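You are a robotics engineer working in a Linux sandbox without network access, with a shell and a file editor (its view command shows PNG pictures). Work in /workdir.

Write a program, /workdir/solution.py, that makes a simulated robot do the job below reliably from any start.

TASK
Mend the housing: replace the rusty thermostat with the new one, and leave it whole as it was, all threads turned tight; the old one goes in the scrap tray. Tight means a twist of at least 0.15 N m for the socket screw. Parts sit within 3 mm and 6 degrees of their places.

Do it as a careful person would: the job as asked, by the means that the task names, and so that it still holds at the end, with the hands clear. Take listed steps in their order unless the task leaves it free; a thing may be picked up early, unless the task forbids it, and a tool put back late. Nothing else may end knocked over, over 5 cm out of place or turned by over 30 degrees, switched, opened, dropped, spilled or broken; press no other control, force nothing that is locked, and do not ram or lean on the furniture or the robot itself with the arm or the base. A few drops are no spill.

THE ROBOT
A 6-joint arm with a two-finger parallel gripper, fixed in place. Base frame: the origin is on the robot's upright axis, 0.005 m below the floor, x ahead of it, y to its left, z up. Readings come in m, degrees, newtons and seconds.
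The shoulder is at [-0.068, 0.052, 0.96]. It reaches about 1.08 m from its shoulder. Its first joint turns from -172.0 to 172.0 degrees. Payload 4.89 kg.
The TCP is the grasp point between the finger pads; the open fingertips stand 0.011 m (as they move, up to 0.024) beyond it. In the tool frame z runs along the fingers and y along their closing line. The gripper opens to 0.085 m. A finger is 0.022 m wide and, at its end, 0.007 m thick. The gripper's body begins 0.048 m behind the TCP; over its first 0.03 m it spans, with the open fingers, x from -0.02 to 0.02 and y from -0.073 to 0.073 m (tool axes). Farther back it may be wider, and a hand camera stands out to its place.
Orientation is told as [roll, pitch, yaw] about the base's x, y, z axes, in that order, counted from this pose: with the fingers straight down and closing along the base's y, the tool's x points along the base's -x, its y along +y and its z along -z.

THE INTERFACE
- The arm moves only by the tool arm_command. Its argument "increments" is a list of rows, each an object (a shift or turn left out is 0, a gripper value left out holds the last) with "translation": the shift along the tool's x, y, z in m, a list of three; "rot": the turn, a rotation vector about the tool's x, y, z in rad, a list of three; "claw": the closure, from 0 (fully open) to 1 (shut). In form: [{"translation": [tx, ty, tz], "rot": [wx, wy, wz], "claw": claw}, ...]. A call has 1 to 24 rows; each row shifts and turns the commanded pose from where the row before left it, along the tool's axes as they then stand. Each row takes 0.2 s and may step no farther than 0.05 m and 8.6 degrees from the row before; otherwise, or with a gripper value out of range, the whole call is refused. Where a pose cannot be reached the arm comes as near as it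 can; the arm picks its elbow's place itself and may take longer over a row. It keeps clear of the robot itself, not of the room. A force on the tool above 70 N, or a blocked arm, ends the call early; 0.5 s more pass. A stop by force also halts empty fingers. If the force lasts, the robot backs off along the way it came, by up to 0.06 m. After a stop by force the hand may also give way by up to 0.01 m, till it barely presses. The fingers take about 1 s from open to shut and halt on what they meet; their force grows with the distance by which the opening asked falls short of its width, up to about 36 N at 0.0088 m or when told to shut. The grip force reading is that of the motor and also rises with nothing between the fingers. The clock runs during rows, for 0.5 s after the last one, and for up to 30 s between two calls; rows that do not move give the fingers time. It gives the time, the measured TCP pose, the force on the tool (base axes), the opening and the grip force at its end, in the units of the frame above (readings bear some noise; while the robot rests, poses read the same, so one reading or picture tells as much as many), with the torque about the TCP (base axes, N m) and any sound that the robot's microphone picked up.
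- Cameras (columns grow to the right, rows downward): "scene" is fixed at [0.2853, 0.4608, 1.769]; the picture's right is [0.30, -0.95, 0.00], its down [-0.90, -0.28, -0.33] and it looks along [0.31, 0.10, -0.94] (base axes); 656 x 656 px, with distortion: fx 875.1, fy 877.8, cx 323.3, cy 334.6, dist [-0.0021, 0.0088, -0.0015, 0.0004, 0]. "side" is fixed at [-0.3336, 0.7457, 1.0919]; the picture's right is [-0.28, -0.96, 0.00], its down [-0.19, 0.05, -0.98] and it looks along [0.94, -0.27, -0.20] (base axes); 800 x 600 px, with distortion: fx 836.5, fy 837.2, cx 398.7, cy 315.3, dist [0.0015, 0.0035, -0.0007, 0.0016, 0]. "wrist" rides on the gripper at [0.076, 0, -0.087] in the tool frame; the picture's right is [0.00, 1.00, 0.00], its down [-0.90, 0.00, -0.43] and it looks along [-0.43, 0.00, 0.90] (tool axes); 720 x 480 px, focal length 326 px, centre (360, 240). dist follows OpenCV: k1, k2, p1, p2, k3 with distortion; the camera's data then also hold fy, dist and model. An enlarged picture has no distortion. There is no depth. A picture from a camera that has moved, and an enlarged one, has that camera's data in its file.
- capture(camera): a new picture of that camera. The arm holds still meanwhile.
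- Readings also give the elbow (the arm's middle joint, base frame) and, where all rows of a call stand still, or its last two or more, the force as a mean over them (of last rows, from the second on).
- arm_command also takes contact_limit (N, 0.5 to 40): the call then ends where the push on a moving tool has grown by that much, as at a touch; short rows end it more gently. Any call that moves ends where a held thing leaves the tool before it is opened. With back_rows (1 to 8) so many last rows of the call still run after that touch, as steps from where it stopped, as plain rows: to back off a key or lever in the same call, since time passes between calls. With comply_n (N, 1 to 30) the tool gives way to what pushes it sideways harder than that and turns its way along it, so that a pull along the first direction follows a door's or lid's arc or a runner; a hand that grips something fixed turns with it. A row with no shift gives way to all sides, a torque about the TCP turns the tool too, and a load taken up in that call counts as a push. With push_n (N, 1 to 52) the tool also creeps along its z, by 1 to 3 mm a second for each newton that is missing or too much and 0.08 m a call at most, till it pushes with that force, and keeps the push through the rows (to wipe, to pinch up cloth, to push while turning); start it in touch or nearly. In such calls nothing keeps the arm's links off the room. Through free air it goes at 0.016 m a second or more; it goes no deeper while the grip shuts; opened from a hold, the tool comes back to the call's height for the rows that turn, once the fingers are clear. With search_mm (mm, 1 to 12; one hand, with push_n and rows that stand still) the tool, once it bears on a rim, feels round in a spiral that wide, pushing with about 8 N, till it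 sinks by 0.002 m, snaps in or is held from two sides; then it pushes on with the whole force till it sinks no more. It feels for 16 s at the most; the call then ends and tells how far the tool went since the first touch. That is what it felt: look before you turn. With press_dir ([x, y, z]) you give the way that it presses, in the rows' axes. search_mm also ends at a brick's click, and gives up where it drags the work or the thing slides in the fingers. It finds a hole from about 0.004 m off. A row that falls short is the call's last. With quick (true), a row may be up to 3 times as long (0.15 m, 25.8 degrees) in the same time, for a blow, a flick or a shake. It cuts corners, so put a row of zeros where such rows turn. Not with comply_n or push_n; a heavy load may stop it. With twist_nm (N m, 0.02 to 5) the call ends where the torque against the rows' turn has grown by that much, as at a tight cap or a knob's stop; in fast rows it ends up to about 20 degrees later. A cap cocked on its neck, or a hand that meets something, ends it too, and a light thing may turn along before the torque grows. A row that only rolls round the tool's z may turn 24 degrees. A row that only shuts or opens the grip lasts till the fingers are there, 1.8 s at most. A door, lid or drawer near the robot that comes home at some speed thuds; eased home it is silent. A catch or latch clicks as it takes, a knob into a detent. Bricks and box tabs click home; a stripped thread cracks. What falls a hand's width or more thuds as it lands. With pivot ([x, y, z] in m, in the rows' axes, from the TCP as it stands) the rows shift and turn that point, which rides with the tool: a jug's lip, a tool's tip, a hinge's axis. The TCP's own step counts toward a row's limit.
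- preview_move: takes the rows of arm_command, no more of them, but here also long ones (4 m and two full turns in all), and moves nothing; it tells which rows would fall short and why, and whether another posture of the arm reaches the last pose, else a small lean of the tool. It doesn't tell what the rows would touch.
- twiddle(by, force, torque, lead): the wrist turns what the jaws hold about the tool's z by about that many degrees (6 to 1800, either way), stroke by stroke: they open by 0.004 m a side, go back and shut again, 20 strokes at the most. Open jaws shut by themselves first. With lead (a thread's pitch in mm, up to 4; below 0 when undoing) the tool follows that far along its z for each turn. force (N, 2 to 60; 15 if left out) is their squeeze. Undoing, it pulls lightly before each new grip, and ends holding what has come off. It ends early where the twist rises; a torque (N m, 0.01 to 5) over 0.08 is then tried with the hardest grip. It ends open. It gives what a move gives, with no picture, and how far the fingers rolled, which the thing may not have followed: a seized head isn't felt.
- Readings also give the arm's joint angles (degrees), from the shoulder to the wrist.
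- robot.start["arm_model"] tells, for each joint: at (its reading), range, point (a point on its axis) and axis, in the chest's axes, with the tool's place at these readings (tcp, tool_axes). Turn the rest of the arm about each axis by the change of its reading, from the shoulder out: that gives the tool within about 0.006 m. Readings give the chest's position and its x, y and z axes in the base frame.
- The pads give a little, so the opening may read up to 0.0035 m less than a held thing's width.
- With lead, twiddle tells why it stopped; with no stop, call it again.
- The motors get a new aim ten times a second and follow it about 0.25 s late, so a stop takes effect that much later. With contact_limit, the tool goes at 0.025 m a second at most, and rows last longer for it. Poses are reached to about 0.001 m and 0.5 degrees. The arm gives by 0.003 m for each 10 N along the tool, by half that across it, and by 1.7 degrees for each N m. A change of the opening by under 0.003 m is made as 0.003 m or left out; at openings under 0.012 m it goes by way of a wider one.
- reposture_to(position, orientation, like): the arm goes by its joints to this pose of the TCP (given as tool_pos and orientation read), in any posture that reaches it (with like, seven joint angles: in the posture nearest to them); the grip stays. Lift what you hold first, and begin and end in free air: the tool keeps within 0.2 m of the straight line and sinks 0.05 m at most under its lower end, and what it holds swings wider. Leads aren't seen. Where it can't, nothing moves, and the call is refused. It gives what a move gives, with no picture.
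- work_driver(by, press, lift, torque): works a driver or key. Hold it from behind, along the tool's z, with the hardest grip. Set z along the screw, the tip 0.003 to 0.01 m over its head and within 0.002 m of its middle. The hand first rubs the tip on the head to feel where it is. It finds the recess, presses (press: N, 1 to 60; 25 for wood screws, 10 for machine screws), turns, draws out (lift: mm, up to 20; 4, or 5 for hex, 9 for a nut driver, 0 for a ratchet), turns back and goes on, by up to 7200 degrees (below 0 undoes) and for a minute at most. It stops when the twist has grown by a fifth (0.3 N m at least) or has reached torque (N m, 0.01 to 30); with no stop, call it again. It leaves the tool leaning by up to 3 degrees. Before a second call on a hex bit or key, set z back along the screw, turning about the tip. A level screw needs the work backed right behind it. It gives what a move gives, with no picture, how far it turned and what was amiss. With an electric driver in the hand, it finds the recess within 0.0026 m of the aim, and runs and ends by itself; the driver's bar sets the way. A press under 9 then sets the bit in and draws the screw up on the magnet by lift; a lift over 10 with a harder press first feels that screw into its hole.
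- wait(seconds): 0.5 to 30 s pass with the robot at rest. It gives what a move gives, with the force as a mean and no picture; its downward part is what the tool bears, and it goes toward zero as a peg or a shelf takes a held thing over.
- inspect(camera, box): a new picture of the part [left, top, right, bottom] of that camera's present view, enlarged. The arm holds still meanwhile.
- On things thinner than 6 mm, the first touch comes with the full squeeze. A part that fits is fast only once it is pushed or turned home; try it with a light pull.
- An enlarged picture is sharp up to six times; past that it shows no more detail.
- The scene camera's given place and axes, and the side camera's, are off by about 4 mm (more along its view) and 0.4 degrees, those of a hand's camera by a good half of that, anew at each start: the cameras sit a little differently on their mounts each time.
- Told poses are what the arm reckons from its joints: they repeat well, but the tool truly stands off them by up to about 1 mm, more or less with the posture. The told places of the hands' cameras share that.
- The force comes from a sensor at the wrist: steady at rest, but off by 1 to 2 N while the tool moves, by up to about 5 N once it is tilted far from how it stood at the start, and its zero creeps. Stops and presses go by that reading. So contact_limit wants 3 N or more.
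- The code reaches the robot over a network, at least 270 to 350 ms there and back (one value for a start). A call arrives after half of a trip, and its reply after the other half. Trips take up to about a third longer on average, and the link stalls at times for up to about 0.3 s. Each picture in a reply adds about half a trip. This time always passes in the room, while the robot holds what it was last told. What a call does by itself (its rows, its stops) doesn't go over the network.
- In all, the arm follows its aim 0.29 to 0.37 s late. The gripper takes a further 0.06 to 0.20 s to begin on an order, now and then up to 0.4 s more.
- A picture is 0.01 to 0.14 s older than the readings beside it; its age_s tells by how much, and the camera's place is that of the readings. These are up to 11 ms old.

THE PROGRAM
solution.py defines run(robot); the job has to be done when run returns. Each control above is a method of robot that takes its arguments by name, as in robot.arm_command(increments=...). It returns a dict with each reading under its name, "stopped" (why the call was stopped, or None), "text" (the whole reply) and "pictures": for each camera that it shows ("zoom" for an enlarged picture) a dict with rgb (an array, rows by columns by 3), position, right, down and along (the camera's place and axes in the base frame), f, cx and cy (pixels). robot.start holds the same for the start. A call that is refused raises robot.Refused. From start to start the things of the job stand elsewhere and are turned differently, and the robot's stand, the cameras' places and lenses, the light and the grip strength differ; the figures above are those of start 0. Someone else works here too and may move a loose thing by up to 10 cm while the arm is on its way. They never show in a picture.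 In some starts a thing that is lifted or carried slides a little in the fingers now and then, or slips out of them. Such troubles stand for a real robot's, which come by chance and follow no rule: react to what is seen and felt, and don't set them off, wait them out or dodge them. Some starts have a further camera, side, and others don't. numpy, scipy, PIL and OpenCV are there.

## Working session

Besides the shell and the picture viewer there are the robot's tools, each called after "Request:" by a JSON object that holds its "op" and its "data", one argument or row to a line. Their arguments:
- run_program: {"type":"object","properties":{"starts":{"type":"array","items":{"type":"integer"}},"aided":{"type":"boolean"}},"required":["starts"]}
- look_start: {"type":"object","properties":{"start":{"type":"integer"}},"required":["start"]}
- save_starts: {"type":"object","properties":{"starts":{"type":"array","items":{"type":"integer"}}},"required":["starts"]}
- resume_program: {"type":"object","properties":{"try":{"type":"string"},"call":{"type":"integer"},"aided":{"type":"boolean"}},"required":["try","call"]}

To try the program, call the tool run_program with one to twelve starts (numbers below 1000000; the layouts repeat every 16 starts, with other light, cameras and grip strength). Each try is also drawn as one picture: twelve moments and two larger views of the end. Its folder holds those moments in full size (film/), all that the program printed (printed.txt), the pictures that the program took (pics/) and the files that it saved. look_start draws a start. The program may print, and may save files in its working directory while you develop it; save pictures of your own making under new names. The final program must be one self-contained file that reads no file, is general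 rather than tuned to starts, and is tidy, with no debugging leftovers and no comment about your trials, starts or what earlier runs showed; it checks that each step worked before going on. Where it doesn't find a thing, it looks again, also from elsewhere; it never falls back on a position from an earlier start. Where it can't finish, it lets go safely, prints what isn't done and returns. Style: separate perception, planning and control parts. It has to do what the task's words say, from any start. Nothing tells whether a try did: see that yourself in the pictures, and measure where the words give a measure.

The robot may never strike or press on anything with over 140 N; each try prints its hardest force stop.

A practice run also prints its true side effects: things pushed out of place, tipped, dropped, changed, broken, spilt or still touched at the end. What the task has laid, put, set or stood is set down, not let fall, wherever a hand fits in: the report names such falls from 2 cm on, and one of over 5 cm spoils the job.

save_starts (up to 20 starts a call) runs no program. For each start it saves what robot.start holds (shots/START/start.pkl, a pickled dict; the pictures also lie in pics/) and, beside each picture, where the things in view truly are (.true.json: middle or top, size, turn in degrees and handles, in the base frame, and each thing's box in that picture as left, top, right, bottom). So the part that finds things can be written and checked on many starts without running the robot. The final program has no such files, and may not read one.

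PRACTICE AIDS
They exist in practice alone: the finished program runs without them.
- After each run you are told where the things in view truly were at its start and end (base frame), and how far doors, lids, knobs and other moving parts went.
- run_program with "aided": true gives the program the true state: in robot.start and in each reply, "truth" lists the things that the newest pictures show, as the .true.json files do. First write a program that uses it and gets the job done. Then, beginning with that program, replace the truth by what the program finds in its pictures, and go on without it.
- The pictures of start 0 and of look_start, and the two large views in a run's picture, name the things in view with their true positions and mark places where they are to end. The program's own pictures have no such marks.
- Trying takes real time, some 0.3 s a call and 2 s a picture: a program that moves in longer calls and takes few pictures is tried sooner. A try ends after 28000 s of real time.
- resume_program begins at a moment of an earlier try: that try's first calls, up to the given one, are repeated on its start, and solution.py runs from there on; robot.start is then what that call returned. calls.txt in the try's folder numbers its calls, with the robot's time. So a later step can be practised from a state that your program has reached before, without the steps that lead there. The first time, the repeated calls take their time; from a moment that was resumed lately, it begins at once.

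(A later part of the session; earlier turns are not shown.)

```bash
cd /workdir && cat src/20_planning.py src/30_control.py
```

```text
# ======================================================================================
# Planning
# ======================================================================================
# Poses of the hand have z up along the fingers and y along their closing line; the camera
# stands out toward -x.

Step = namedtuple("Step", "pose opening", defaults=[None])

TRAVEL_HEIGHT = 0.175
SWING = 38.0
SCREW_GRIP = 0.0175
SCREW_OPENING = 0.020


def straight_steps(start, goal, bearing, stride, opening=None):
    """Steps along a line; the wrist turns the way that keeps it within half a turn of the bearing."""
    yaws = [bearing + wrapped(pose.yaw - bearing) for pose in (start, goal)]
    leans = [(Pose.upright((0, 0, 0), -pose.yaw) @ pose).turn for pose in (start, goal)]
    turning = abs(yaws[1] - yaws[0]) + np.linalg.norm(leans[1] - leans[0])
    count = int(max(np.linalg.norm(goal.position - start.position) / stride - 1e-6, turning / 8)) + 1
    return [Step(Pose.upright(start.position + t * (goal.position - start.position), yaws[0] + t * (yaws[1] - yaws[0]))
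                 @ Pose.nudge(turn=leans[0] + t * (leans[1] - leans[0])), opening)
            for t in np.arange(1, count + 1) / count]


def roll_steps(middle, first, last, rise=(0.0, 0.0)):
    """Steps that roll the hand about its own axis between two angles, rising as it goes."""
    return [Step(middle @ Pose.upright((rise[0] + t * (rise[1] - rise[0])) * UP, first + t * (last - first)))
            for t in (0.31, 0.62, 0.93, 1, 1)]


def stroke_steps(middle, way, pull=0.0):
    """The two halves of a finger stroke on a screw head: shut and turn, then open and swing back.

    way is 1 to undo and -1 to do up.  The swing is kept short of the outlet's neck.
    """
    rise = way * THREAD_PITCH * 2 * SWING / 360 + pull
    first, last = -way * SWING, way * SWING
    turn = [Step(middle @ Pose.upright((0, 0, 0), first), SCREW_HEAD - 0.005)]
    turn += roll_steps(middle, first, last, (0, rise))
    return turn, [Step(turn[-1].pose, SCREW_OPENING)] + roll_steps(middle, last, first, (rise, 0))


def nearest_yaw(yaw, wanted):
    """Of the two yaws at which the fingers take a thing alike, the one nearer to the wanted one."""
    return wanted + wrapped(yaw - wanted, 180)


def gap_to_box(points, frame, half):
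    return np.linalg.norm(np.maximum(np.abs(frame.local(points)[..., :2]) - half, 0), axis=-1)


def resting_place(housing, tray, thermostat):
    """A free place on the bench in front of the housing, for the outlet."""
    outline = points_of(FLANGE_EDGES)

    def merit(place):
        points = place(outline)
        gap = min(gap_to_box(points, housing, PLATE_HALF).min(),
                  gap_to_box(points, housing @ Pose(STAND_MIDDLE), STAND_HALF).min() - 0.02,
                  gap_to_box(points, tray, TRAY_HALF).min(),
                  gap_to_box(points, thermostat, (0, 0)).min() - THERMOSTAT_SEAL[0] - 0.01)
        return min(gap, 0.035) - 0.03 * np.linalg.norm(place.position - housing.position)

    places = [housing @ Pose((x, y, 0)) for x in np.arange(-0.25, 0.26, 0.01) for y in np.arange(-0.17, -0.115, 0.01)]
    return max(places, key=merit)


# ======================================================================================
# Control
# ======================================================================================

class Arm:
    """Moves the hand, and keeps the pose that the robot was last told to take."""

    TOOL_AXES = np.array([-1.0, 1.0, -1.0])

    def __init__(self, robot):
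        self.robot = robot
        self.reading = robot.start
        self.aim = self.pose
        self.mount_error = Pose()
        self.lens = View(robot.capture(camera="wrist")["pictures"]["wrist"])
        self.mount = self.pose.inverse() @ self.lens.told

    @property
    def pose(self):
        turn = Rotation.from_euler("xyz", self.reading["orientation"], degrees=True)
        return Pose(self.reading["tool_pos"], turn.as_matrix())

    @property
    def bearing(self):
        return self.reading["joint angles"][0]

    @property
    def opening(self):
        return self.reading["gripper_width"]

    @property
    def force(self):
        return np.array(self.reading.get("mean force", self.reading["force"]), float)

    @property
    def twist(self):
        return self.reading["ft_torque"][2]

    def row(self, before, step):
        change = before.inverse() @ step.pose
        row = {"translation": np.round(self.TOOL_AXES * change.position, 7).tolist(),
               "rot": np.round(self.TOOL_AXES * np.radians(change.turn), 7).tolist()}
        if step.opening is not None:
            row["claw"] = float(np.clip(1 - step.opening / FULL_OPENING, 0, 1))
        return row

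    def follow(self, steps, **options):
        """Go through the steps; gives why the robot stopped on the way, or None."""
        for first in range(0, len(steps), 24):
            part = steps[first:first + 24]
            poses = [self.aim] + [step.pose for step in part]
            self.reading = self.robot.arm_command(increments=list(map(self.row, poses, part)), **options)
            self.aim = poses[-1]
            if self.reading["stopped"]:
                self.aim = self.pose
                return self.reading["stopped"]
        return None

    def steps_through(self, goals, stride, opening=None):
        return [step for start, goal in zip((self.aim, *goals), goals)
                for step in straight_steps(start, goal, self.bearing, stride, opening)]

    def move(self, *goals, stride=0.035, opening=None):
        """Go through free air."""
        stopped = self.follow(self.steps_through(goals, stride, opening))
        if stopped:
            raise Trouble(f"the arm was stopped on its way ({stopped})")
        if np.linalg.norm(self.pose.position - self.aim.position) > 0.005:
            raise Trouble("a place is out of the arm's reach")

    def move_exactly(self, *goals, **options):
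        """Go through free air, and work off what the arm is left short or beyond."""
        self.move(*goals, **options)
        for _ in range(3):
            error = goals[-1].inverse() @ self.pose
            if np.abs(error.position).max() < 0.00025 and np.abs(error.turn).max() < 0.2:
                break
            self.aim = self.aim @ Pose.nudge(0.7 * error.position, 0.7 * error.turn)
            self.move(goals[-1])

    def feel(self, rise, limit=4.0, stride=0.001):
        """Go slowly up or down; tells whether something was in the way."""
        start = self.aim
        stopped = self.follow(self.steps_through([start.shifted(rise * UP)], stride), contact_limit=limit)
        if stopped and "row's line" in stopped:
            self.aim = start.shifted((self.pose.position[2] - start.position[2]) * UP)
        return bool(stopped)

    def rest(self, rows=3):
        self.follow([Step(self.aim)] * rows)

    def set_fingers(self, opening):
        self.follow([Step(self.aim, opening), Step(self.aim), Step(self.aim)])

    def holds(self, width):
        return -0.004 < self.opening - width < 0.002

    def drive(self, **options):
        self.reading = self.robot.work_driver(**options)
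        self.aim = self.pose

    def look(self, points=None):
        """A picture from the hand camera, enlarged on some points if they are given."""
        if points is None:
            return View(self.robot.capture(camera="wrist")["pictures"]["wrist"], self.mount_error)
        self.lens.pose = self.pose @ self.mount @ self.mount_error
        pixels = self.lens.project(points)
        low = np.clip(pixels.min(0) - 12, 0, self.lens.size - 40)
        high = np.clip(pixels.max(0) + 12, low + 40, self.lens.size)
        reply = self.robot.inspect(camera="wrist", box=[int(edge) for edge in (*low, *high)])
        return View(reply["pictures"]["zoom"], self.mount_error)

    def look_from_above(self):
        return View(self.robot.capture(camera="scene")["pictures"]["scene"])
```

```bash
cd /workdir && cat src/40_job.py dev/hook.py dev/build.py dev/lib.py dev/sec.sh
```

```text
# ======================================================================================
# The job
# ======================================================================================

class Job:
    def __init__(self, robot):
        self.arm = Arm(robot)
        self.housing = None
        self.key_yaw = 0.0

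    def at(self, x, y, z, yaw=90.0):
        """A pose of the hand, given in the housing frame."""
        return self.housing @ Pose.upright((x, y, z), yaw)

    def raised(self, pose, height=TRAVEL_HEIGHT):
        return pose.shifted((self.housing.position[2] + height - pose.position[2]) * UP)

    def travel(self, goal, height=TRAVEL_HEIGHT, opening=None, exact=True):
        """Go up, across and down to a pose."""
        arm = self.arm
        arm.move(self.raised(arm.aim, height), stride=0.025)
        arm.move(self.raised(goal, height), opening=opening)
        (arm.move_exactly if exact else arm.move)(goal, stride=0.025)

    # ---- finding the work ----

    def survey(self):
        arm = self.arm
        self.housing = find_housing(arm.look_from_above())
        if self.housing is None:
            raise Trouble("the housing was not found")
        arm.move(self.at(0, -0.08, 0.26))
        self.housing = find_housing(arm.look())
        sightings = []
        for place, edges in (((-0.03, 0, 0.175, 180), HOUSING_EDGES), ((0, 0, 0.18, 90), HOUSING_EDGES),
                             ((0.16, 0.015, 0.175, 90), STAND_EDGES), ((0.03, 0, 0.175, 0), HOUSING_EDGES)):
            arm.move(self.at(*place))
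            sightings.append((arm.look(self.housing(points_of(edges))), edges))
        fit, arm.mount_error = calibrate(sightings, self.housing)
        self.housing = fit.pose
        expected = self.at(-SCREW_SPACING, 0, SCREW_TOP + FINGERTIP, 0)
        arm.set_fingers(0)
        self.travel(expected.shifted(0.012 * UP))
        if not arm.feel(-0.024):
            raise Trouble("no screw was felt where the pictures show it")
        self.housing = self.housing.shifted((arm.pose.position[2] - expected.position[2]) * UP)
        fit, arm.mount_error = calibrate(sightings, self.housing, level_known=True)
        self.housing = fit.pose
        if fit.support < 0.6:
            raise Trouble("the housing was not made out")

    def overview(self):
        self.arm.move(self.raised(self.arm.aim), self.at(0, -0.08, 0.26), stride=0.03)
        self.arm.set_fingers(FULL_OPENING)
        return self.arm.look()

    # ---- handling ----

    def take(self, grip, opening, width, clearance=0.02):
        """Come down on a thing and shut the fingers on it."""
        self.travel(grip.shifted(clearance * UP), opening=opening)
        if self.arm.feel(-clearance, stride=0.002):
            raise Trouble("the fingers met something on the way to a grip")
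        self.arm.set_fingers(0)
        if not self.arm.holds(width):
            raise Trouble("a grip missed")

    def set_down(self, grip, opening, clearance, height=TRAVEL_HEIGHT):
        arm = self.arm
        self.travel(grip.shifted(clearance * UP), height)
        touched = clearance > 0.012 and arm.feel(0.01 - clearance, stride=0.0015)
        touched = touched or arm.feel(grip.position[2] - 0.005 - arm.aim.position[2])
        short = arm.pose.position[2] - grip.position[2]
        note("set_down", touched, round(short * 1000, 1))
        if short > 0.004:
            raise Trouble("a thing did not go down to its place")
        arm.set_fingers(opening)

    # ---- the key ----

    def key_grip(self, yaw):
        return self.at(*KEY_SLEEVE, KEY_TOP - 0.003, yaw)

    def turn_key(self, yaw):
        """Swing the key's handle round in its sleeve."""
        self.take(self.key_grip(self.key_yaw), 0.04, 0.018, 0.03)
        self.arm.move(self.key_grip(yaw))
        self.arm.set_fingers(0.04)
        self.key_yaw = yaw

    def tighten(self):
        arm = self.arm
        self.take(self.key_grip(self.key_yaw), 0.04, 0.018, 0.03)
        reach = KEY_LENGTH - 0.003
        arm.move(self.raised(arm.aim, 0.205), stride=0.015)
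        for side in (1, -1):
            arm.move(self.at(side * SCREW_SPACING, -0.05, 0.205))
            self.travel(self.at(side * SCREW_SPACING, 0, SCREW_TOP + reach + 0.005), 0.205)
            arm.drive(by=360, press=10, lift=5, torque=0.5)
            arm.rest()
            arm.move(self.raised(arm.aim, 0.205), stride=0.005)
            arm.move(self.at(side * SCREW_SPACING, -0.05, 0.205))
        arm.move(self.at(0.1, -0.05, 0.205, 45))
        self.set_down(self.key_grip(0), 0.04, 0.035, 0.205)

    # ---- the screws ----

    def screw_grip(self, side):
        return self.at(side * SCREW_SPACING, 0, SCREW_TOP + SCREW_GRIP, 90 + 90 * side)

    def parked_grip(self, side):
        return self.at(*STAND_HOLES[side < 0], 0.029 + SCREW_GRIP, 0)

    def undo_screw(self, side):
        arm, middle = self.arm, self.screw_grip(side)
        self.travel(middle @ Pose.upright(0.012 * UP, -SWING), opening=SCREW_OPENING)
        if arm.feel(-0.012, stride=0.002):
            raise Trouble("the fingers met something at a screw")
        turn, back = stroke_steps(middle, 1)
        arm.follow(turn)
        arm.follow(back)
        for _ in range(13):
            if arm.follow(2 * (turn + back)):
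                raise Trouble("the hand was stopped while undoing a screw")
        middle = middle.shifted(0.006 * UP)
        arm.move(middle @ Pose.upright((0, 0, 0), -SWING))
        turn, back = stroke_steps(middle, 1, 0.0013)
        for _ in range(16):
            arm.follow(turn)
            if not arm.feel(0.004):
                return
            arm.move(turn[-1].pose)
            arm.follow(back)
        raise Trouble("a screw did not come free")

    def park_screw(self, side):
        arm = self.arm
        arm.feel(0.014, stride=0.002)
        arm.move(self.raised(arm.aim))
        arm.look(arm.pose([(x, y, -0.03) for x in (-0.02, 0.02) for y in (-0.015, 0.015)]))
        self.set_down(self.parked_grip(side), SCREW_OPENING, 0.022)
        arm.move(arm.aim.shifted(0.02 * UP), stride=0.01)
        arm.look(arm.pose([(x, y, -0.05) for x in (-0.02, 0.02) for y in (-0.015, 0.015)]))

    def fit_screw(self, side):
        arm, middle = self.arm, self.screw_grip(side)
        self.take(self.parked_grip(side), SCREW_OPENING, SCREW_HEAD, 0.014)
        arm.feel(0.02, stride=0.003)
        arm.move(self.raised(arm.aim))
        arm.look(arm.pose([(x, y, -0.03) for x in (-0.02, 0.02) for y in (-0.015, 0.015)]))
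        self.set_down(middle @ Pose.upright(THREAD_LENGTH * UP, SWING), SCREW_OPENING, 0.02)
        arm.look(arm.pose([(x, y, -0.03) for x in (-0.02, 0.02) for y in (-0.015, 0.015)]))
        arm.move(middle @ Pose.upright(0.002 * UP, SWING), stride=0.003)
        turn, back = stroke_steps(middle.shifted(0.002 * UP), -1, -0.001)
        for _ in range(4):
            arm.follow(turn)
            arm.follow(back)
        turn, back = stroke_steps(middle, -1)
        arm.follow(turn)
        for _ in range(20):
            arm.follow(2 * (back + turn))
            if arm.twist > 0.09:
                break
        arm.set_fingers(SCREW_OPENING)

    # ---- the outlet and the thermostats ----

    def lift_off_outlet(self):
        view = self.overview()
        tray = find_tray(view, self.housing.position[2])
        new = find_thermostat(view, self.housing, (0.4, 0.3), rusty=False)
        self.outlet = resting_place(self.housing, tray, new)
        grip = Pose.upright((OUTLET_HEIGHT + 0.003) * UP, 90)
        self.take(self.housing.shifted(OUTLET_SEAT * UP) @ grip, 0.055, OUTLET_NECK, 0.025)
        self.arm.feel(0.01, limit=10, stride=0.002)
        self.set_down(self.outlet @ grip, 0.055, 0.012, 0.18)

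    def scrap_old(self):
        tray = find_tray(self.overview(), self.housing.position[2])
        self.take(self.at(0, 0, THERMOSTAT_SEAT + 0.066, 0), 0.03, BRIDGE_WIDTH)
        self.arm.feel(0.012, limit=10, stride=0.002)
        self.set_down(Pose.upright(tray((0, 0, TRAY_FLOOR + 0.066)), self.housing.yaw + 60), 0.03, 0.012)

    def seat_new(self):
        arm = self.arm
        new = find_thermostat(self.overview(), self.housing, (0.4, 0.3), rusty=False)
        new = Pose((*new.position[:2], self.housing.position[2]), self.housing.rotation)
        arm.move(new @ Pose.upright((0, 0.04, TRAVEL_HEIGHT), 90))
        view = arm.look(new(points_of(rectangle(0.03 * UP, (0.04, 0.04), "light", 0))))
        new = turned_to_fit(view, find_thermostat(view, new, (0.06, 0.06), rusty=False), bridge_edges(), 180)
        yaw = nearest_yaw(new.yaw, self.housing.yaw + 90)
        self.take(self.raised(Pose.upright(new.position, yaw), 0.066), 0.03, BRIDGE_WIDTH)
        arm.move(self.raised(arm.aim), stride=0.02)
        arm.look(arm.pose([(x, y, -0.033) for x in (-0.035, 0.03) for y in (-0.03, 0.03)]))
        yaw = nearest_yaw(0, yaw - self.housing.yaw)
        self.set_down(self.at(0, 0, THERMOSTAT_SEAT + 0.066, yaw), 0.03, 0.045)

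    def refit_outlet(self):
        arm = self.arm
        self.travel(self.outlet @ Pose.upright((0, 0.02, 0.15), 90), opening=0.07, exact=False)
        view = arm.look(self.outlet(points_of(FLANGE_EDGES + BORE_EDGES) * (1.2, 1.2, 1)))
        outlet = find_outlet(view, self.outlet, (0.05, 0.05))
        note("outlet", self.outlet.local(outlet.position) * 1000, outlet.yaw - self.outlet.yaw)
        grip = Pose.upright((OUTLET_HEIGHT + 0.003) * UP, 90)
        self.take(self.raised(outlet, 0) @ grip, 0.055, OUTLET_NECK, 0.025)
        arm.move(self.raised(arm.aim, 0.18), stride=0.02)
        arm.look((arm.pose @ grip.inverse())(points_of(FLANGE_EDGES + BORE_EDGES)))
        self.set_down(self.housing.shifted(OUTLET_SEAT * UP) @ grip, 0.055, 0.028, 0.18)
        self.travel(self.at(0, 0.02, 0.18), exact=False, opening=FULL_OPENING)
        arm.look(self.housing(points_of(FLANGE_EDGES + BORE_EDGES) + OUTLET_SEAT * UP))

    def plan(self):
        return [
            ("find the housing", self.survey),
            ("turn key", lambda: self.turn_key(90)),
            ("undo 1", lambda: self.undo_screw(1)),
            ("park 1", lambda: self.park_screw(1)),
            ("undo -1", lambda: self.undo_screw(-1)),
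            ("park -1", lambda: self.park_screw(-1)),
            ("outlet off", self.lift_off_outlet),
            ("scrap", self.scrap_old),
            ("new", self.seat_new),
            ("outlet on", self.refit_outlet),
            ("fit -1", lambda: self.fit_screw(-1)),
            ("fit 1", lambda: self.fit_screw(1)),
            ("tighten", self.tighten),
            ("clear", self.overview),
        ]


def run(robot):
    job = Job(robot)
    for name, step in job.plan():
        try:
            step()
        except Trouble as trouble:
            print(f"Not done: {name}: {trouble}")
            return
# ---------------- development hook ----------------
import pickle as _pk, traceback as _tb
np.set_printoptions(precision=2, suppress=True, linewidth=200)
_LOG = None
_JOB = [None]
def note(*a):
    print(*a, file=_LOG, flush=True)
class _Proxy:
    def __init__(s, r):
        s._r = r; s.start = r.start; s.Refused = r.Refused; s.n = 0; s.seen = {}
    def __getattr__(s, name):
        def call(**kw):
            s.n += 1
            o = getattr(s._r, name)(**kw)
            H = _JOB[0].housing if _JOB[0] is not None and _JOB[0].housing is not None else Pose()
            k = {a: (len(b) if a == 'increments' else b) for a, b in kw.items()}
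            if 'tool_pos' in o:
                p = H.inverse() @ Pose(o['tool_pos'], Rotation.from_euler('xyz', o['orientation'], degrees=True).as_matrix())
                extra = [f'{a}={o[a]}' for a in o if 'sound' in a or 'heard' in a]
                note(f"{s.n} t={o['time_s']} {name[:3]} {list(k.values())} p={p.position*1000} y={p.yaw:.1f} tl={p.tilt:.1f} F={np.array(o.get('mean force', o['force']))@H.rotation} T={np.array(o['ft_torque'])@H.rotation} w={o['gripper_width']*1000:.1f} g={o['gripper_force']}", (o['stopped'] or '')[:75], *extra)
                if name not in ('arm_command', 'wait') or 'short' in o['text']: note('   TEXT', o['text'].split('chest axes')[-1].split('\n', 1)[-1])
            else:
                note(s.n, name, k)
            if name in ('capture', 'inspect') and _JOB[0] is not None:
                a = _JOB[0].arm
                pic = list(o['pictures'].values())[0]
                _pk.dump(dict(n=s.n, pos=np.array(pic['position']), f=pic['f'], cx=pic['cx'], age=pic.get('age_s'), H=(H.position, H.rotation), hand=(a.pose.position, a.pose.rotation), err=(a.mount_error.position, a.mount_error.rotation), w=a.opening, truth=o.get('truth'), stack=[f.name for f in _tb.extract_stack()[:-1]][-7:]), open('views.pkl', 'ab'))
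            lines = []
            for t in o.get('truth') or []:
                if 'centre' in t: lines.append((t['name'], tuple(t['centre']), t.get('yaw'), t.get('tilt'), tuple(t.get('foot_top_z', ()))))
            for l in lines:
                if l not in s.seen.get(l[0], []):
                    note('      *', l[0], H.local(l[1]) * 1000, 'yaw', None if l[2] is None else round(wrapped(l[2] - H.yaw)), 'tilt', l[3], (np.array(l[4]) - H.position[2]) * 1000)
            for l in lines: s.seen[l[0]] = [m for m in lines if m[0] == l[0]]
            return o
        return call
_run = run
_plan = Job.plan
_init = Job.__init__
def _init2(self, robot):
    _init(self, robot); _JOB[0] = self
Job.__init__ = _init2
def _state(job):
    def enc(v):
        if isinstance(v, Pose): return ('POSE', v.position.tolist(), v.rotation.tolist())
        if isinstance(v, dict): return {k: enc(x) for k, x in v.items()}
        if isinstance(v, np.ndarray): return v.tolist()
        if isinstance(v, np.floating): return float(v)
        return v
    return dict(job={k: enc(v) for k, v in vars(job).items() if k not in ('arm', 'robot')}, arm={k: enc(v) for k, v in vars(job.arm).items() if k not in ('robot', 'reading', 'lens')})
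RESUME = None
def _plan2(self):
    steps = _plan(self)
    if RESUME:
        def dec(v):
            if isinstance(v, tuple) and v and v[0] == 'POSE': return Pose(v[1], v[2])
            if isinstance(v, dict): return {k: dec(x) for k, x in v.items()}
            return v
        for k, v in RESUME['job'].items(): setattr(self, k, dec(v))
        for k, v in RESUME['arm'].items(): setattr(self.arm, k, dec(v))
        steps = steps[RESUME['index']:RESUME.get('stop')]
    def wrap(i, name, f):
        def g():
            note('=====', i, name)
            print(repr(dict(_state(self), index=i, name=name, call=self.arm.robot.n)), file=open('states.txt', 'a'))
            f()
        return name, g
    return [wrap(i + (RESUME['index'] if RESUME else 0), *s) for i, s in enumerate(steps)]
Job.plan = _plan2
def run(robot):
    global _LOG
    _LOG = open('log.txt', 'w')
    _run(_Proxy(robot))
import sys,glob
s=''.join(open(f).read() for f in sorted(glob.glob('/workdir/src/*.py')))
for h in sys.argv[1:]: s+='\n\n'+open(h).read()
open('/workdir/solution.py','w').write(s.rstrip()+'\n')
compile(s,'solution.py','exec')
import glob,pickle,json,time,sys,os
exec(''.join(open(f).read() for f in sorted(glob.glob('/workdir/src/*.py'))))
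np.set_printoptions(precision=2,suppress=True,linewidth=170)
def picf(f):
    f=f[:-4] if f.endswith('.png') else f
    p=json.load(open(f+'.json')); p['rgb']=cv2.imread(f+'.png')[...,::-1].copy(); return p
def pk(d,n): return pickle.load(open(f'{d}/{n}.pkl','rb'))
def draw(pic,view,pts,col=(0,255,0),im=None):
    im=pic['rgb'][...,::-1].copy() if im is None else im
    for p in view.project(pts):
        if abs(p).max()<5000: cv2.circle(im,tuple(np.round(p).astype(int)),1,col,-1)
    return im
def mont(ims,cols,out='/workdir/pics/m.png',w=640):
    ims=[cv2.resize(i,(w,int(i.shape[0]*w/i.shape[1]))) for i in ims]; h=max(i.shape[0] for i in ims)
    ims=[np.pad(i,((0,h-i.shape[0]),(0,0),(0,0))) for i in ims]
    while len(ims)%cols: ims.append(ims[0]*0)
    cv2.imwrite(out,np.vstack([np.hstack(ims[i:i+cols]) for i in range(0,len(ims),cols)]))
def views(run):
    """the pictures of a run with the state at which they were taken"""
    d='/workdir/runs/'+run; out=[]
    js=[(f[:-5],json.load(open(f))) for f in sorted(glob.glob(d+'/pics/*.json')) if 'true' not in f]
    with open(d+'/views.pkl','rb') as f:
        while True:
            try: v=pickle.load(f)
            except EOFError: break
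            m=[n for n,j in js if np.allclose(j['position'],v['pos'],atol=1e-6) and j['f']==v['f'] and j['cx']==v['cx'] and j.get('age_s')==v['age']]
            if not m: continue
            v['file']=m[-1]; v['run']=run
            for k in('H','hand','err'): v[k]=Pose(*v[k])
            out.append(v)
    return out
def vw(v):
    p=picf(v['file']); w=View(p,Pose() if v['file'].endswith(('scene','side')) else v['err']); w.pic=p; return w
def lab(v,im=None):
    im=cv2.imread(v['file']+'.png') if im is None else im
    cv2.putText(im,f"{v['run']} {v['n']}",(4,16),0,0.55,(0,255,255),1); return im
#!/bin/bash
# sec.sh rundir from to : log between section indices, compact
awk -v a="$2" -v b="$3" '/^=====/{s=$2} (s>=a && s<=b)' runs/$1/log.txt | sed -E 's/([0-9]\.[0-9])[0-9]([] ].*F=)/\1\2/; s/ +/ /g; s/\[ /[/g; s/ \]/]/g; s/stopped in row ([0-9]+): the force on the tool changed.*/TOUCH\1/'
```

```bash
cd /workdir; ls runs/013_start18 runs/013_start18/pics | head -80; cat dev/t2.py
```

```text
runs/013_start18:
calls.txt
film
film.png
log.txt
pics
printed.txt
solution.py
states.txt
views.pkl

runs/013_start18/pics:
000_scene.json
000_scene.png
000_side.json
000_side.png
000_wrist.json
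000_wrist.png
001_wrist.json
001_wrist.png
002_scene.json
002_scene.png
004_wrist.json
004_wrist.png
007_zoom.json
007_zoom.png
009_zoom.json
009_zoom.png
012_zoom.json
012_zoom.png
014_zoom.json
014_zoom.png
083_zoom.json
083_zoom.png
097_zoom.json
097_zoom.png
137_zoom.json
137_zoom.png
145_zoom.json
145_zoom.png
149_wrist.json
149_wrist.png
170_wrist.json
170_wrist.png
192_wrist.json
192_wrist.png
194_zoom.json
194_zoom.png
205_zoom.json
205_zoom.png
219_zoom.json
219_zoom.png
230_zoom.json
230_zoom.png
243_zoom.json
243_zoom.png
255_zoom.json
255_zoom.png
266_zoom.json
266_zoom.png
313_zoom.json
313_zoom.png
325_zoom.json
325_zoom.png
400_wrist.json
400_wrist.png
exec(open('dev/lib.py').read())
rng=np.random.default_rng(0)
def vw2(v):
    w=vw(v); w.hand=v['hand']; w.opening=v['w']; return w
for r in('013_start0','013_start17','013_start18','013_start19'):
    for v in views(r):
        st=set(v['stack'])
        if {'park_screw','fit_screw'}&st and v['w']<0.015: E,h=screw_edges,Pose((0,0,-0.044))
        elif 'seat_new' in st and v['w']<0.015: E,h=thermostat_edges,Pose((0,0,-0.066))
        elif 'refit_outlet' in st and v['w']<0.04: E,h=outlet_edges,Pose.upright((0,0,-0.075),-90)
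        elif 'refit_outlet' in st and v['w']>0.08:
            f=check_place(vw2(v),outlet_edges,v['H'].shifted(UP*OUTLET_SEAT)); p=v['H'].inverse()@f.pose; print('seated',p.position*1000,p.yaw,f.support); continue
        else: continue
        w=vw2(v); t0=time.time(); f=fit_held(w,E,h); print(r,v['n'],E.__name__,f.pose.position*1000,(h.inverse()@f.pose).turn,round(f.support,2),round(time.time()-t0,1),end=' | ')
        for k in range(3):
            P=Pose((0,0,-0.016)); g=fit_held(w,E,P@Pose.nudge((rng.uniform(-.005,.005),0,rng.uniform(-.005,.005)),(0,rng.uniform(-14,14),0))@P.inverse()@h)
            print(round(np.linalg.norm(g.pose.position-f.pose.position)*1000,2),end=' ')
        print()
cal=pickle.load(open('dev/calib.pkl','rb'))
for d in sorted(glob.glob('runs/012_*')):
    P,m=cal[d]; H=Pose.upright(P[:3],np.degrees(P[3])); e=Pose(m[:3],Rotation.from_rotvec(m[3:]).as_matrix())
    print([round(wrapped(socket_yaw(View(pk(d,n)['pic'],e),H@Pose((s*0.048,0,SCREW_SEAT-0.0005)))-H.yaw,60)) for n,s in(('h0',-1),('h180',1),('h90',1),('h90',-1))],end='')
```

View /workdir/start0/pics/000_scene.png

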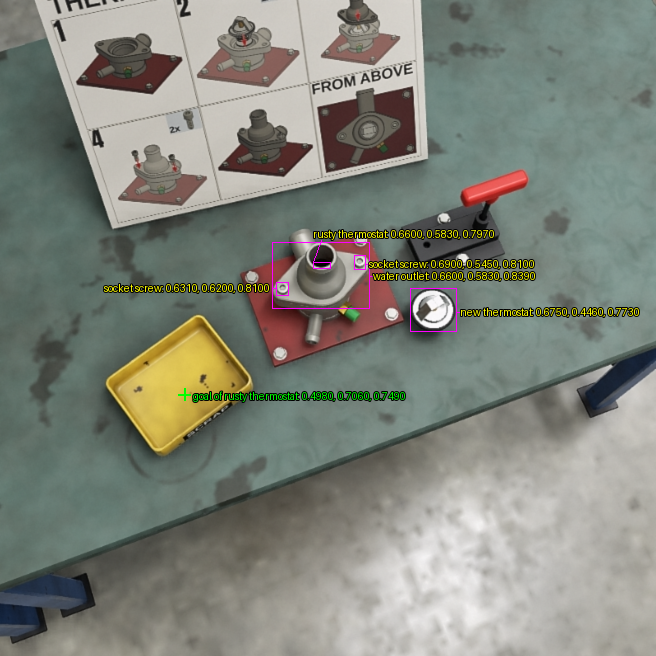

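```bash
cd /workdir && dev/sec.sh 013_start18 0 1 | cut -c1-220; dev/sec.sh 013_start18 3 3 | cut -c1-220; dev/sec.sh 013_start18 12 12 | cut -c1-400
```

```text
1 capture {'camera': 'wrist'}
 * new thermostat [395. 596. 774.] yaw 148 tilt 0 [746. 803.]
 * water outlet [476. 677. 840.] yaw -40 tilt 0 [804. 876.]
 * socket screw [439. 708. 811.] yaw -40 tilt 0 [797. 825.]
 * socket screw [513. 646. 811.] yaw -40 tilt 0 [797. 825.]
 * hex key [654. 548. 819.] yaw -40 tilt 0 [764. 874.]
===== 0 find the housing
2 capture {'camera': 'scene'}
3 t=3.4 arm [7] p=[0.1 -79.45 258.97] y=90.2 tl=0.4 F=[-0.04 -0.42 0.1] T=[0.07 -0.03 -0.01] w=85.1 g=0.1 
 * scrap tray [-244.09 -0.4 14.77] yaw 14 tilt 0 [-2.23 32.77]
 * leaflet [-31.13 267.5 129.77] yaw -10 tilt 0 [-2.23 262.77]
4 capture {'camera': 'wrist'}
5 t=7.3 arm [12] p=[-30.3 -0.15 175.31] y=-180.0 tl=0.2 F=[1.09 0.26 -0.2] T=[-0.04 0.15 0.01] w=85.1 g=0.1 
6 inspect {'camera': 'wrist', 'box': [251, 5, 469, 261]}
 * rusty thermostat [0.62 -0.42 51.71] yaw 0 tilt 0 [23.71 80.71]
7 t=11.2 arm [12] p=[0.1 -0.16 180.71] y=90.0 tl=0.1 F=[0.4 0.46 -0.1] T=[-0.07 0.06 -0.02] w=85.1 g=0.1 
8 inspect {'camera': 'wrist', 'box': [235, 89, 486, 296]}
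9 t=13.8 arm [5] p=[160.3 15.06 175.01] y=90.1 tl=0.1 F=[0.32 0.4 0.3] T=[-0.07 0.05 -0.01] w=85.1 g=0.0 
10 inspect {'camera': 'wrist', 'box': [254, 124, 402, 244]}
11 t=17.6 arm [12] p=[29.6 0.27 175.71] y=0.0 tl=0.2 F=[-0.13 0.15 0.4] T=[-0.01 -0.02 -0.02] w=85.1 g=0.1 
12 inspect {'camera': 'wrist', 'box': [251, 7, 469, 261]}
13 t=21.2 arm [3] p=[29.4 0.91 175.75] y=-0.1 tl=0.1 F=[0.65 -0.38 0.14] T=[0.03 0.13 0.] w=0.0 g=20.3 
14 t=22.3 arm [1] p=[29.4 0.91 175.75] y=-0.1 tl=0.1 F=[0.88 -0.44 0.2] T=[0.07 0.12 0.] w=0.0 g=21.1 
15 t=23.9 arm [3] p=[-48.2 -0.1 175.15] y=-0.1 tl=0.1 F=[-0.35 0.1 -0.6] T=[0. -0.05 -0.01] w=0.0 g=21.0 
16 t=25.4 arm [3] p=[-48.2 -0.1 115.25] y=-0.1 tl=0.1 F=[0.6 0.37 0.2] T=[-0.04 0.08 0.] w=0.0 g=21.0 
17 t=29.5 arm [24, 4.0] p=[-48.4 0.02 103.25] y=-0.1 tl=0.1 F=[-0.29 -0.12 0.7] T=[0.02 -0.04 0.01] w=0.0 g=20.5 TOUCH16
===== 1 turn key
18 t=31.1 arm [3] p=[-48.3 -0.13 174.9] y=-0.1 tl=0.1 F=[0.22 0.05 -0.4] T=[-0.01 0.02 -0.03] w=0.0 g=21.1 
19 t=33.6 arm [8] p=[219.3 14.87 174.5] y=0.0 tl=0.2 F=[0.23 0.19 -0.2] T=[-0.04 0.02 0.] w=40.0 g=0.0 
20 t=34.8 arm [1] p=[219.1 14.96 155.] y=-0.1 tl=0.1 F=[0.87 0.21 0.2] T=[-0.02 0.12 0.01] w=40.0 g=0.0 
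21 t=38.7 arm [15, 4.0] p=[219.3 15.02 125.] y=-0.1 tl=0.1 F=[0.7 -0.06 0.2] T=[0. 0.09 0.01] w=40.0 g=0.1 
22 t=40.9 arm [3] p=[219.3 15.02 125.2] y=-0.1 tl=0.1 F=[0.62 -0.11 0.44] T=[0.01 0.08 0.01] w=18.0 g=30.2 
23 t=44.2 arm [12] p=[219.3 15.2 125.2] y=89.9 tl=0.2 F=[0.7 -0.06 0.2] T=[0.04 0.1 0.] w=18.0 g=29.5 
 * hex key [219.28 14.95 73.1] yaw 90 tilt 0 [18.1 128.1]
24 t=46.2 arm [3] p=[219.2 15.17 125.2] y=89.8 tl=0.2 F=[0.67 -0.24 0.18] T=[0.03 0.05 -0.01] w=40.0 g=0.1 
===== 3 park 1
58 t=181.9 arm [7, 4.0] p=[48.8 0.43 122.2] y=-141.9 tl=0.1 F=[0.28 -0.03 -0.1] T=[0. 0.04 -0.02] w=13.2 g=17.7 
 * socket screw [48.99 0.56 92.1] yaw 74 tilt 0 [78.1 106.1]
59 t=183.3 arm [2] p=[48.7 0.37 175.4] y=-141.9 tl=0.1 F=[-0.19 1.01 -0.1] T=[-0.15 -0.02 -0.01] w=13.2 g=17.5 
 * socket screw [48.99 0.56 145.1] yaw 74 tilt 0 [131.1 159.1]
60 inspect {'camera': 'wrist', 'box': [315, 231, 414, 335]}
61 t=184.9 arm [1] p=[48.8 0.43 175.2] y=-141.9 tl=0.1 F=[-0.14 0.99 -0.08] T=[-0.11 0.02 -0.01] w=13.2 g=18.0 
62 t=190.7 arm [24] p=[159.3 13.85 174.7] y=31.0 tl=0.1 F=[-0.1 0.44 -0.2] T=[-0.07 -0.02 0.] w=13.2 g=17.1 
 * socket screw [159.48 13.27 144.1] yaw -113 tilt 0 [130.1 158.1]
63 t=192.4 arm [4] p=[177.2 15.71 174.7] y=-0.1 tl=0.2 F=[-0.32 0.38 -0.2] T=[-0.07 -0.03 -0.01] w=13.2 g=17.9 
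 * socket screw [177.41 15.2 144.1] yaw -144 tilt 0 [130.1 158.1]
64 t=194.4 arm [5] p=[177.4 15.48 67.8] y=0.0 tl=0.1 F=[0.49 0.67 0.2] T=[-0.1 0.07 0.] w=13.2 g=17.8 
 * socket screw [177.41 15.2 38.1] yaw -144 tilt 0 [24.1 52.1]
65 t=195.6 arm [1] p=[176.3 14.94 69.5] y=0.0 tl=0.1 F=[0.38 0.32 0.4] T=[-0.04 0.07 0.] w=13.2 g=17.6 
 * socket screw [176.64 14.55 39.1] yaw -144 tilt 0 [25.1 53.1]
66 t=196.7 arm [1] p=[177.5 15.68 68.3] y=0.0 tl=0.2 F=[0.38 0.32 0.9] T=[-0.04 0.05 0.01] w=13.2 g=17.6 
 * socket screw [177.41 15.2 38.1] yaw -144 tilt 0 [24.1 52.1]
67 t=197.8 arm [1] p=[176.9 14.2 68.3] y=0.0 tl=0.1 F=[0.92 -0.01 0.3] T=[0.01 0.13 0.] w=13.2 g=18.0 
 * socket screw [177.28 13.79 38.1] yaw -144 tilt 0 [24.1 52.1]
68 t=200.4 arm [8, 4.0] p=[176.7 14.54 56.2] y=0.0 tl=0.1 F=[0.44 0.1 0.6] T=[-0.04 0.07 0.01] w=13.2 g=17.7 
 * socket screw [177.28 13.79 26.1] yaw -144 tilt 0 [12.1 40.1]
69 t=203.7 arm [15, 4.0] p=[176.6 14.34 48.] y=0.0 tl=0.1 F=[1.08 0.12 0.3] T=[-0.02 0.15 0.] w=13.2 g=18.1 TOUCH12
 * socket screw [176.64 14.55 18.1] yaw -144 tilt 0 [4.1 32.1]
set_down True 1.5
70 t=205.7 arm [3] p=[176.6 14.41 48.] y=0.0 tl=0.1 F=[1. 0.34 0.25] T=[-0.06 0.17 0.01] w=20.0 g=0.0 
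71 t=207.0 arm [2] p=[176.7 14.26 68.] y=0.0 tl=0.1 F=[0.61 0.51 -0.4] T=[-0.07 0.08 0.] w=20.0 g=0.0 
72 inspect {'camera': 'wrist', 'box': [319, 211, 409, 309]}
===== 12 tighten
304 t=927.0 arm [4] p=[47.7 0.32 174.5] y=142.2 tl=0.1 F=[-0.68 0.35 -1.1] T=[-0.02 -0.1 0.] w=19.6 g=0.1 
305 t=929.4 arm [7] p=[218.5 16.58 174.7] y=90.4 tl=0.3 F=[-0.1 0.44 -1.2] T=[-0.05 -0.04 0.] w=39.6 g=0.0 
306 t=930.5 arm [1] p=[218.2 16.32 155.1] y=90.1 tl=0.2 F=[0.15 0.13 -1.] T=[0. 0. 0.] w=39.6 g=0.1 
307 t=931.7 arm [1] p=[218.5 15.37 155.3] y=90.1 tl=0.2 F=[0.13 0.63 -0.7] T=[-0.08 -0. 0.01] w=39.6 g=0.0 
308 t=932.9 arm [1] p=[219.0 14.26 154.1] y=90.1 tl=0.5 F=[-0.33 0.24 -0.8] T=[-0.01 -0.06 0.] w=39.6 g=0.1 
309 t=934.0 arm [1] p=[219.5 15.92 155.] y=90.1 tl=0.2 F=[0.18 0.41 -1.3] T=[-0.05 0.01 -0.01] w=39.6 g=0.0 
310 t=937.9 arm [15, 4.0] p=[219.2 15.6 125.4] y=90.1 tl=0.2 F=[-0.15 0.65 -0.7] T=[-0.06 -0.05 0.01] w=39.6 g=0.1 
311 t=940.1 arm [3] p=[219.2 15.6 125.5] y=90.1 tl=0.2 F=[0.1 0.47 -0.68] T=[-0.02 -0.04 0.01] w=18.0 g=29.9 
312 t=942.2 arm [6] p=[219.1 15.75 205.3] y=90.1 tl=0.2 F=[-0.46 1.18 -2.3] T=[-0.14 -0.09 0.] w=18.0 g=30.1 
 * hex key [219.28 14.95 152.1] yaw 90 tilt 0 [97.1 208.1]
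313 t=944.3 arm [6] p=[48.3 -49.58 205.3] y=90.1 tl=0.2 F=[-0.79 0.64 -1.5] T=[-0.07 -0.12 0.] w=18.0 g=29.7 
 * hex key [48.62 -50.53 153.1] yaw 90 tilt 0 [98.1 208.1]
314 t=945.5 arm [1] p=[48.5 -49.45 205.] y=90.1 tl=0.2 F=[-0.66 0.83 -1.7] T=[-0.1 -0.12 0.] w=18.0 g=29.6 
 * hex key [48.62 -50.53 152.1] yaw 90 tilt 0 [97.1 207.1]
315 t=946.9 arm [2] p=[47.4 0.7 205.] y=90.1 tl=0.2 F=[-0.1 0.44 -1.2] T=[-0.04 -0.03 0.] w=18.0 g=29.8 
 * hex key [48.22 -0.08 152.1] yaw 90 tilt 0 [97.1 207.1]
316 t=948.0 arm [1] p=[48.2 0.84 190.7] y=90.1 tl=0.2 F=[-0.17 0.51 -1.6] T=[-0.05 -0.04 0.01] w=18.0 g=30.0 
 * hex key [48.22 -0.08 138.1] yaw 90 tilt 0 [83.1 193.1]
317 t=949.1 arm [1] p=[48.5 -0.04 191.3] y=90.1 tl=0.2 F=[-0.45 0.54 -1.8] T=[-0.05 -0.08 0.01] w=18.0 g=29.5 
 * hex key [48.86 -0.85 139.1] yaw 90 tilt 0 [84.1 194.1]
318 t=950.3 arm [1] p=[47.4 -0.36 191.1] y=90.1 tl=0.4 F=[-0.45 0.54 -2.4] T=[-0.05 -0.09 0.] w=18.0 g=29.8 
 * hex key [48.1 -1.49 138.1] yaw 90 tilt 0 [83.1 194.1]
319 t=951.5 arm [1] p=[48.2 0.84 191.1] y=89.6 tl=0.4 F=[-0.06 0.86 -1.8] T=[-0.08 -0.04 0.01] w=18.0 g=29.8 
 * hex key [47.58 0.69 138.1] yaw 90 tilt 1 [83.1 194.1]
320 t=973.0 wor [360, 10, 5, 0.5] p=[48.3 0.41 181.3] y=12.2 tl=0.4 F=[-0.58 0.69 -0.9] T=[-0.08 -0.09 0.01] w=18.0 g=30.0 the twist has grown
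 TEXT turned: 16.0
stopped: the twist has grown
 * socket screw [48.22 -0.08 65.1] yaw 48 tilt 0 [51.1 79.1]
 * hex key [48.22 -0.08 129.1] yaw 13 tilt 0 [74.1 184.1]
321 t=974.6 arm [3] p=[48.3 0.41 181.3] y=12.3 tl=0.4 F=[-0.79 0.87 -1.26] T=[-0.09 -0.11 0.01] w=18.0 g=29.8 
322 t=976.5 arm [5] p=[48.1 0.28 204.6] y=12.3 tl=0.4 F=[-0.18 0.37 -2.5] T=[-0.03 -0.05 0.] w=18.0 g=29.3 
 * hex key [48.22 -0.08 152.1] yaw 13 tilt 0 [97.1 207.1]
323 t=979.5 arm [10] p=[47.2 -49.69 204.5] y=90.0 tl=0.3 F=[-0.53 1.25 -1.9] T=[-0.16 -0.07 0.] w=18.0 g=29.8 
 * hex key [47.86 -51.17 152.1] yaw 91 tilt 0 [97.1 207.1]
324 t=981.0 arm [3] p=[-49.7 -50.49 204.4] y=89.9 tl=0.4 F=[-0.28 0.81 -1.4] T=[-0.08 -0.06 0.] w=18.0 g=29.6 
 * hex key [-48.68 -50.94 152.1] yaw 91 tilt 0 [97.1 207.1]
325 t=982.2 arm [1] p=[-49.2 -50.47 204.5] y=89.9 tl=0.3 F=[-0.02 0.66 -1.2] T=[-0.1 -0.05 0.] w=18.0 g=29.6 
326 t=983.6 arm [2] p=[-48.9 -0.29 204.2] y=89.9 tl=0.3 F=[-0.29 0.67 -1.8] T=[-0.04 -0.07 0.01] w=18.0 g=29.8 
 * hex key [-48.44 -1.26 152.1] yaw 91 tilt 0 [96.1 207.1]
327 t=984.8 arm [1] p=[-49.0 -0.21 190.] y=89.9 tl=0.3 F=[-0.69 0.99 -1.5] T=[-0.11 -0.12 0.01] w=18.0 g=29.6 
 * hex key [-48.44 -1.26 137.1] yaw 91 tilt 0 [82.1 193.1]
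328 t=985.9 arm [1] p=[-47.8 0.3 190.9] y=90.4 tl=0.3 F=[-0.55 0.97 -2.] T=[-0.12 -0.1 0.] w=18.0 g=29.8 
 * hex key [-47.68 -0.62 138.1] yaw 91 tilt 1 [83.1 194.1]
329 t=987.1 arm [1] p=[-47.8 0.25 190.6] y=89.9 tl=0.2 F=[-0.9 1.08 -1.4] T=[-0.13 -0.16 0.] w=18.0 g=29.5 
 * hex key [-47.68 -0.62 138.1] yaw 91 tilt 1 [83.1 193.1]
330 t=988.3 arm [1] p=[-48.0 0.26 191.4] y=89.9 tl=0.3 F=[-0.03 0.5 -1.8] T=[-0.04 -0.03 -0.01] w=18.0 g=28.8 
 * hex key [-47.68 -0.62 139.1] yaw 91 tilt 0 [84.1 194.1]
331 t=1009.1 wor [360, 10, 5, 0.5] p=[-47.9 -0.03 181.2] y=27.0 tl=0.6 F=[-0.31 0.52 -0.2] T=[-0.09 -0.03 0.] w=18.0 g=29.6 the twist has grown
 TEXT turned: 16.0
stopped: the twist has grown
 * socket screw [-48.32 0.15 65.1] yaw 2 tilt 0 [51.1 79.1]
 * hex key [-47.68 -0.62 129.1] yaw 28 tilt 0 [74.1 184.1]
332 t=1010.7 arm [3] p=[-47.9 0.04 181.2] y=27.2 tl=0.6 F=[-0.28 0.52 -0.99] T=[-0.11 -0.08 0.] w=18.0 g=30.0 
 * hex key [-48.32 0.15 129.1] yaw 28 tilt 0 [74.1 184.1]
333 t=1012.6 arm [5] p=[-47.8 -0.11 205.1] y=27.1 tl=0.6 F=[-0.53 1.25 -2.3] T=[-0.14 -0.09 -0.02] w=18.0 g=30.1 
 * hex key [-48.32 0.15 153.1] yaw 28 tilt 0 [98.1 208.1]
334 t=1015.2 arm [8] p=[-47.6 -49.97 204.8] y=89.8 tl=0.2 F=[-0.51 1.4 -2.3] T=[-0.18 -0.06 0.02] w=18.0 g=30.2 
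 * hex key [-47.28 -51.07 152.1] yaw 91 tilt 0 [97.1 208.1]
335 t=1017.3 arm [6] p=[101.0 -50.59 204.4] y=45.0 tl=0.4 F=[-0.09 1.36 -2.1] T=[-0.17 -0.03 0.] w=18.0 g=29.8 
 * hex key [100.48 -50.25 152.1] yaw 46 tilt 1 [96.1 207.1]
336 t=1018.4 arm [1] p=[100.6 -50.63 204.2] y=45.1 tl=0.4 F=[-0.26 1.48 -1.85] T=[-0.23 -0.07 -0.01] w=18.0 g=29.9 
 * hex key [99.71 -50.9 152.1] yaw 46 tilt 1 [96.1 207.1]
337 t=1020.6 arm [6] p=[219.0 14.26 204.] y=0.0 tl=0.4 F=[-0.5 0.76 -2.] T=[-0.09 -0.11 0.] w=18.0 g=30.6 
 * hex key [218.51 14.31 152.1] yaw 1 tilt 0 [96.1 207.1]
338 t=1022.0 arm [2] p=[219.0 14.76 159.9] y=0.1 tl=0.4 F=[-0.26 0.31 -1.7] T=[-0.02 -0.06 0.] w=18.0 g=29.9 
 * hex key [218.51 14.31 107.1] yaw 1 tilt 0 [52.1 163.1]
339 t=1023.1 arm [1] p=[219.0 14.76 159.] y=-0.4 tl=0.3 F=[-0.59 0.55 -2.2] T=[-0.05 -0.09 -0.02] w=18.0 g=29.7 
 * hex key [218.51 14.31 107.1] yaw 0 tilt 1 [51.1 162.1]
340 t=1024.3 arm [1] p=[220.1 15.02 160.] y=0.1 tl=0.2 F=[-0.35 0.88 -1.6] T=[-0.11 -0.07 -0.01] w=18.0 g=30.1 
 * hex key [219.28 14.95 107.1] yaw 1 tilt 1 [52.1 163.1]
341 t=1025.4 arm [1] p=[218.1 15.05 160.1] y=0.1 tl=0.5 F=[-0.79 0.64 -2.] T=[-0.07 -0.14 0.] w=18.0 g=29.8 
 * hex key [217.87 15.08 108.1] yaw 1 tilt 0 [53.1 163.1]
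342 t=1029.7 arm [17, 4.0] p=[218.7 15.43 135.] y=0.1 tl=0.4 F=[0.05 0.56 -1.3] T=[-0.01 -0.13 0.01] w=18.0 g=29.6 
 * hex key [218.64 15.72 83.1] yaw 1 tilt 0 [28.1 138.1]
343 t=1033.2 arm [15, 4.0] p=[218.8 15.77 124.9] y=0.1 tl=0.4 F=[0.09 0.99 -0.6] T=[-0.1 -0.02 0.02] w=18.0 g=29.9 TOUCH13
 * hex key [218.64 15.72 73.1] yaw 1 tilt 0 [18.1 128.1]
set_down True -0.1
344 t=1035.2 arm [3] p=[218.4 14.03 124.9] y=0.1 tl=0.3 F=[-0.09 1.01 -1.05] T=[-0.14 -0.07 0.01] w=40.0 g=0.1 
 * hex key [219.28 14.95 73.1] yaw 1 tilt 0 [18.1 128.1]
```

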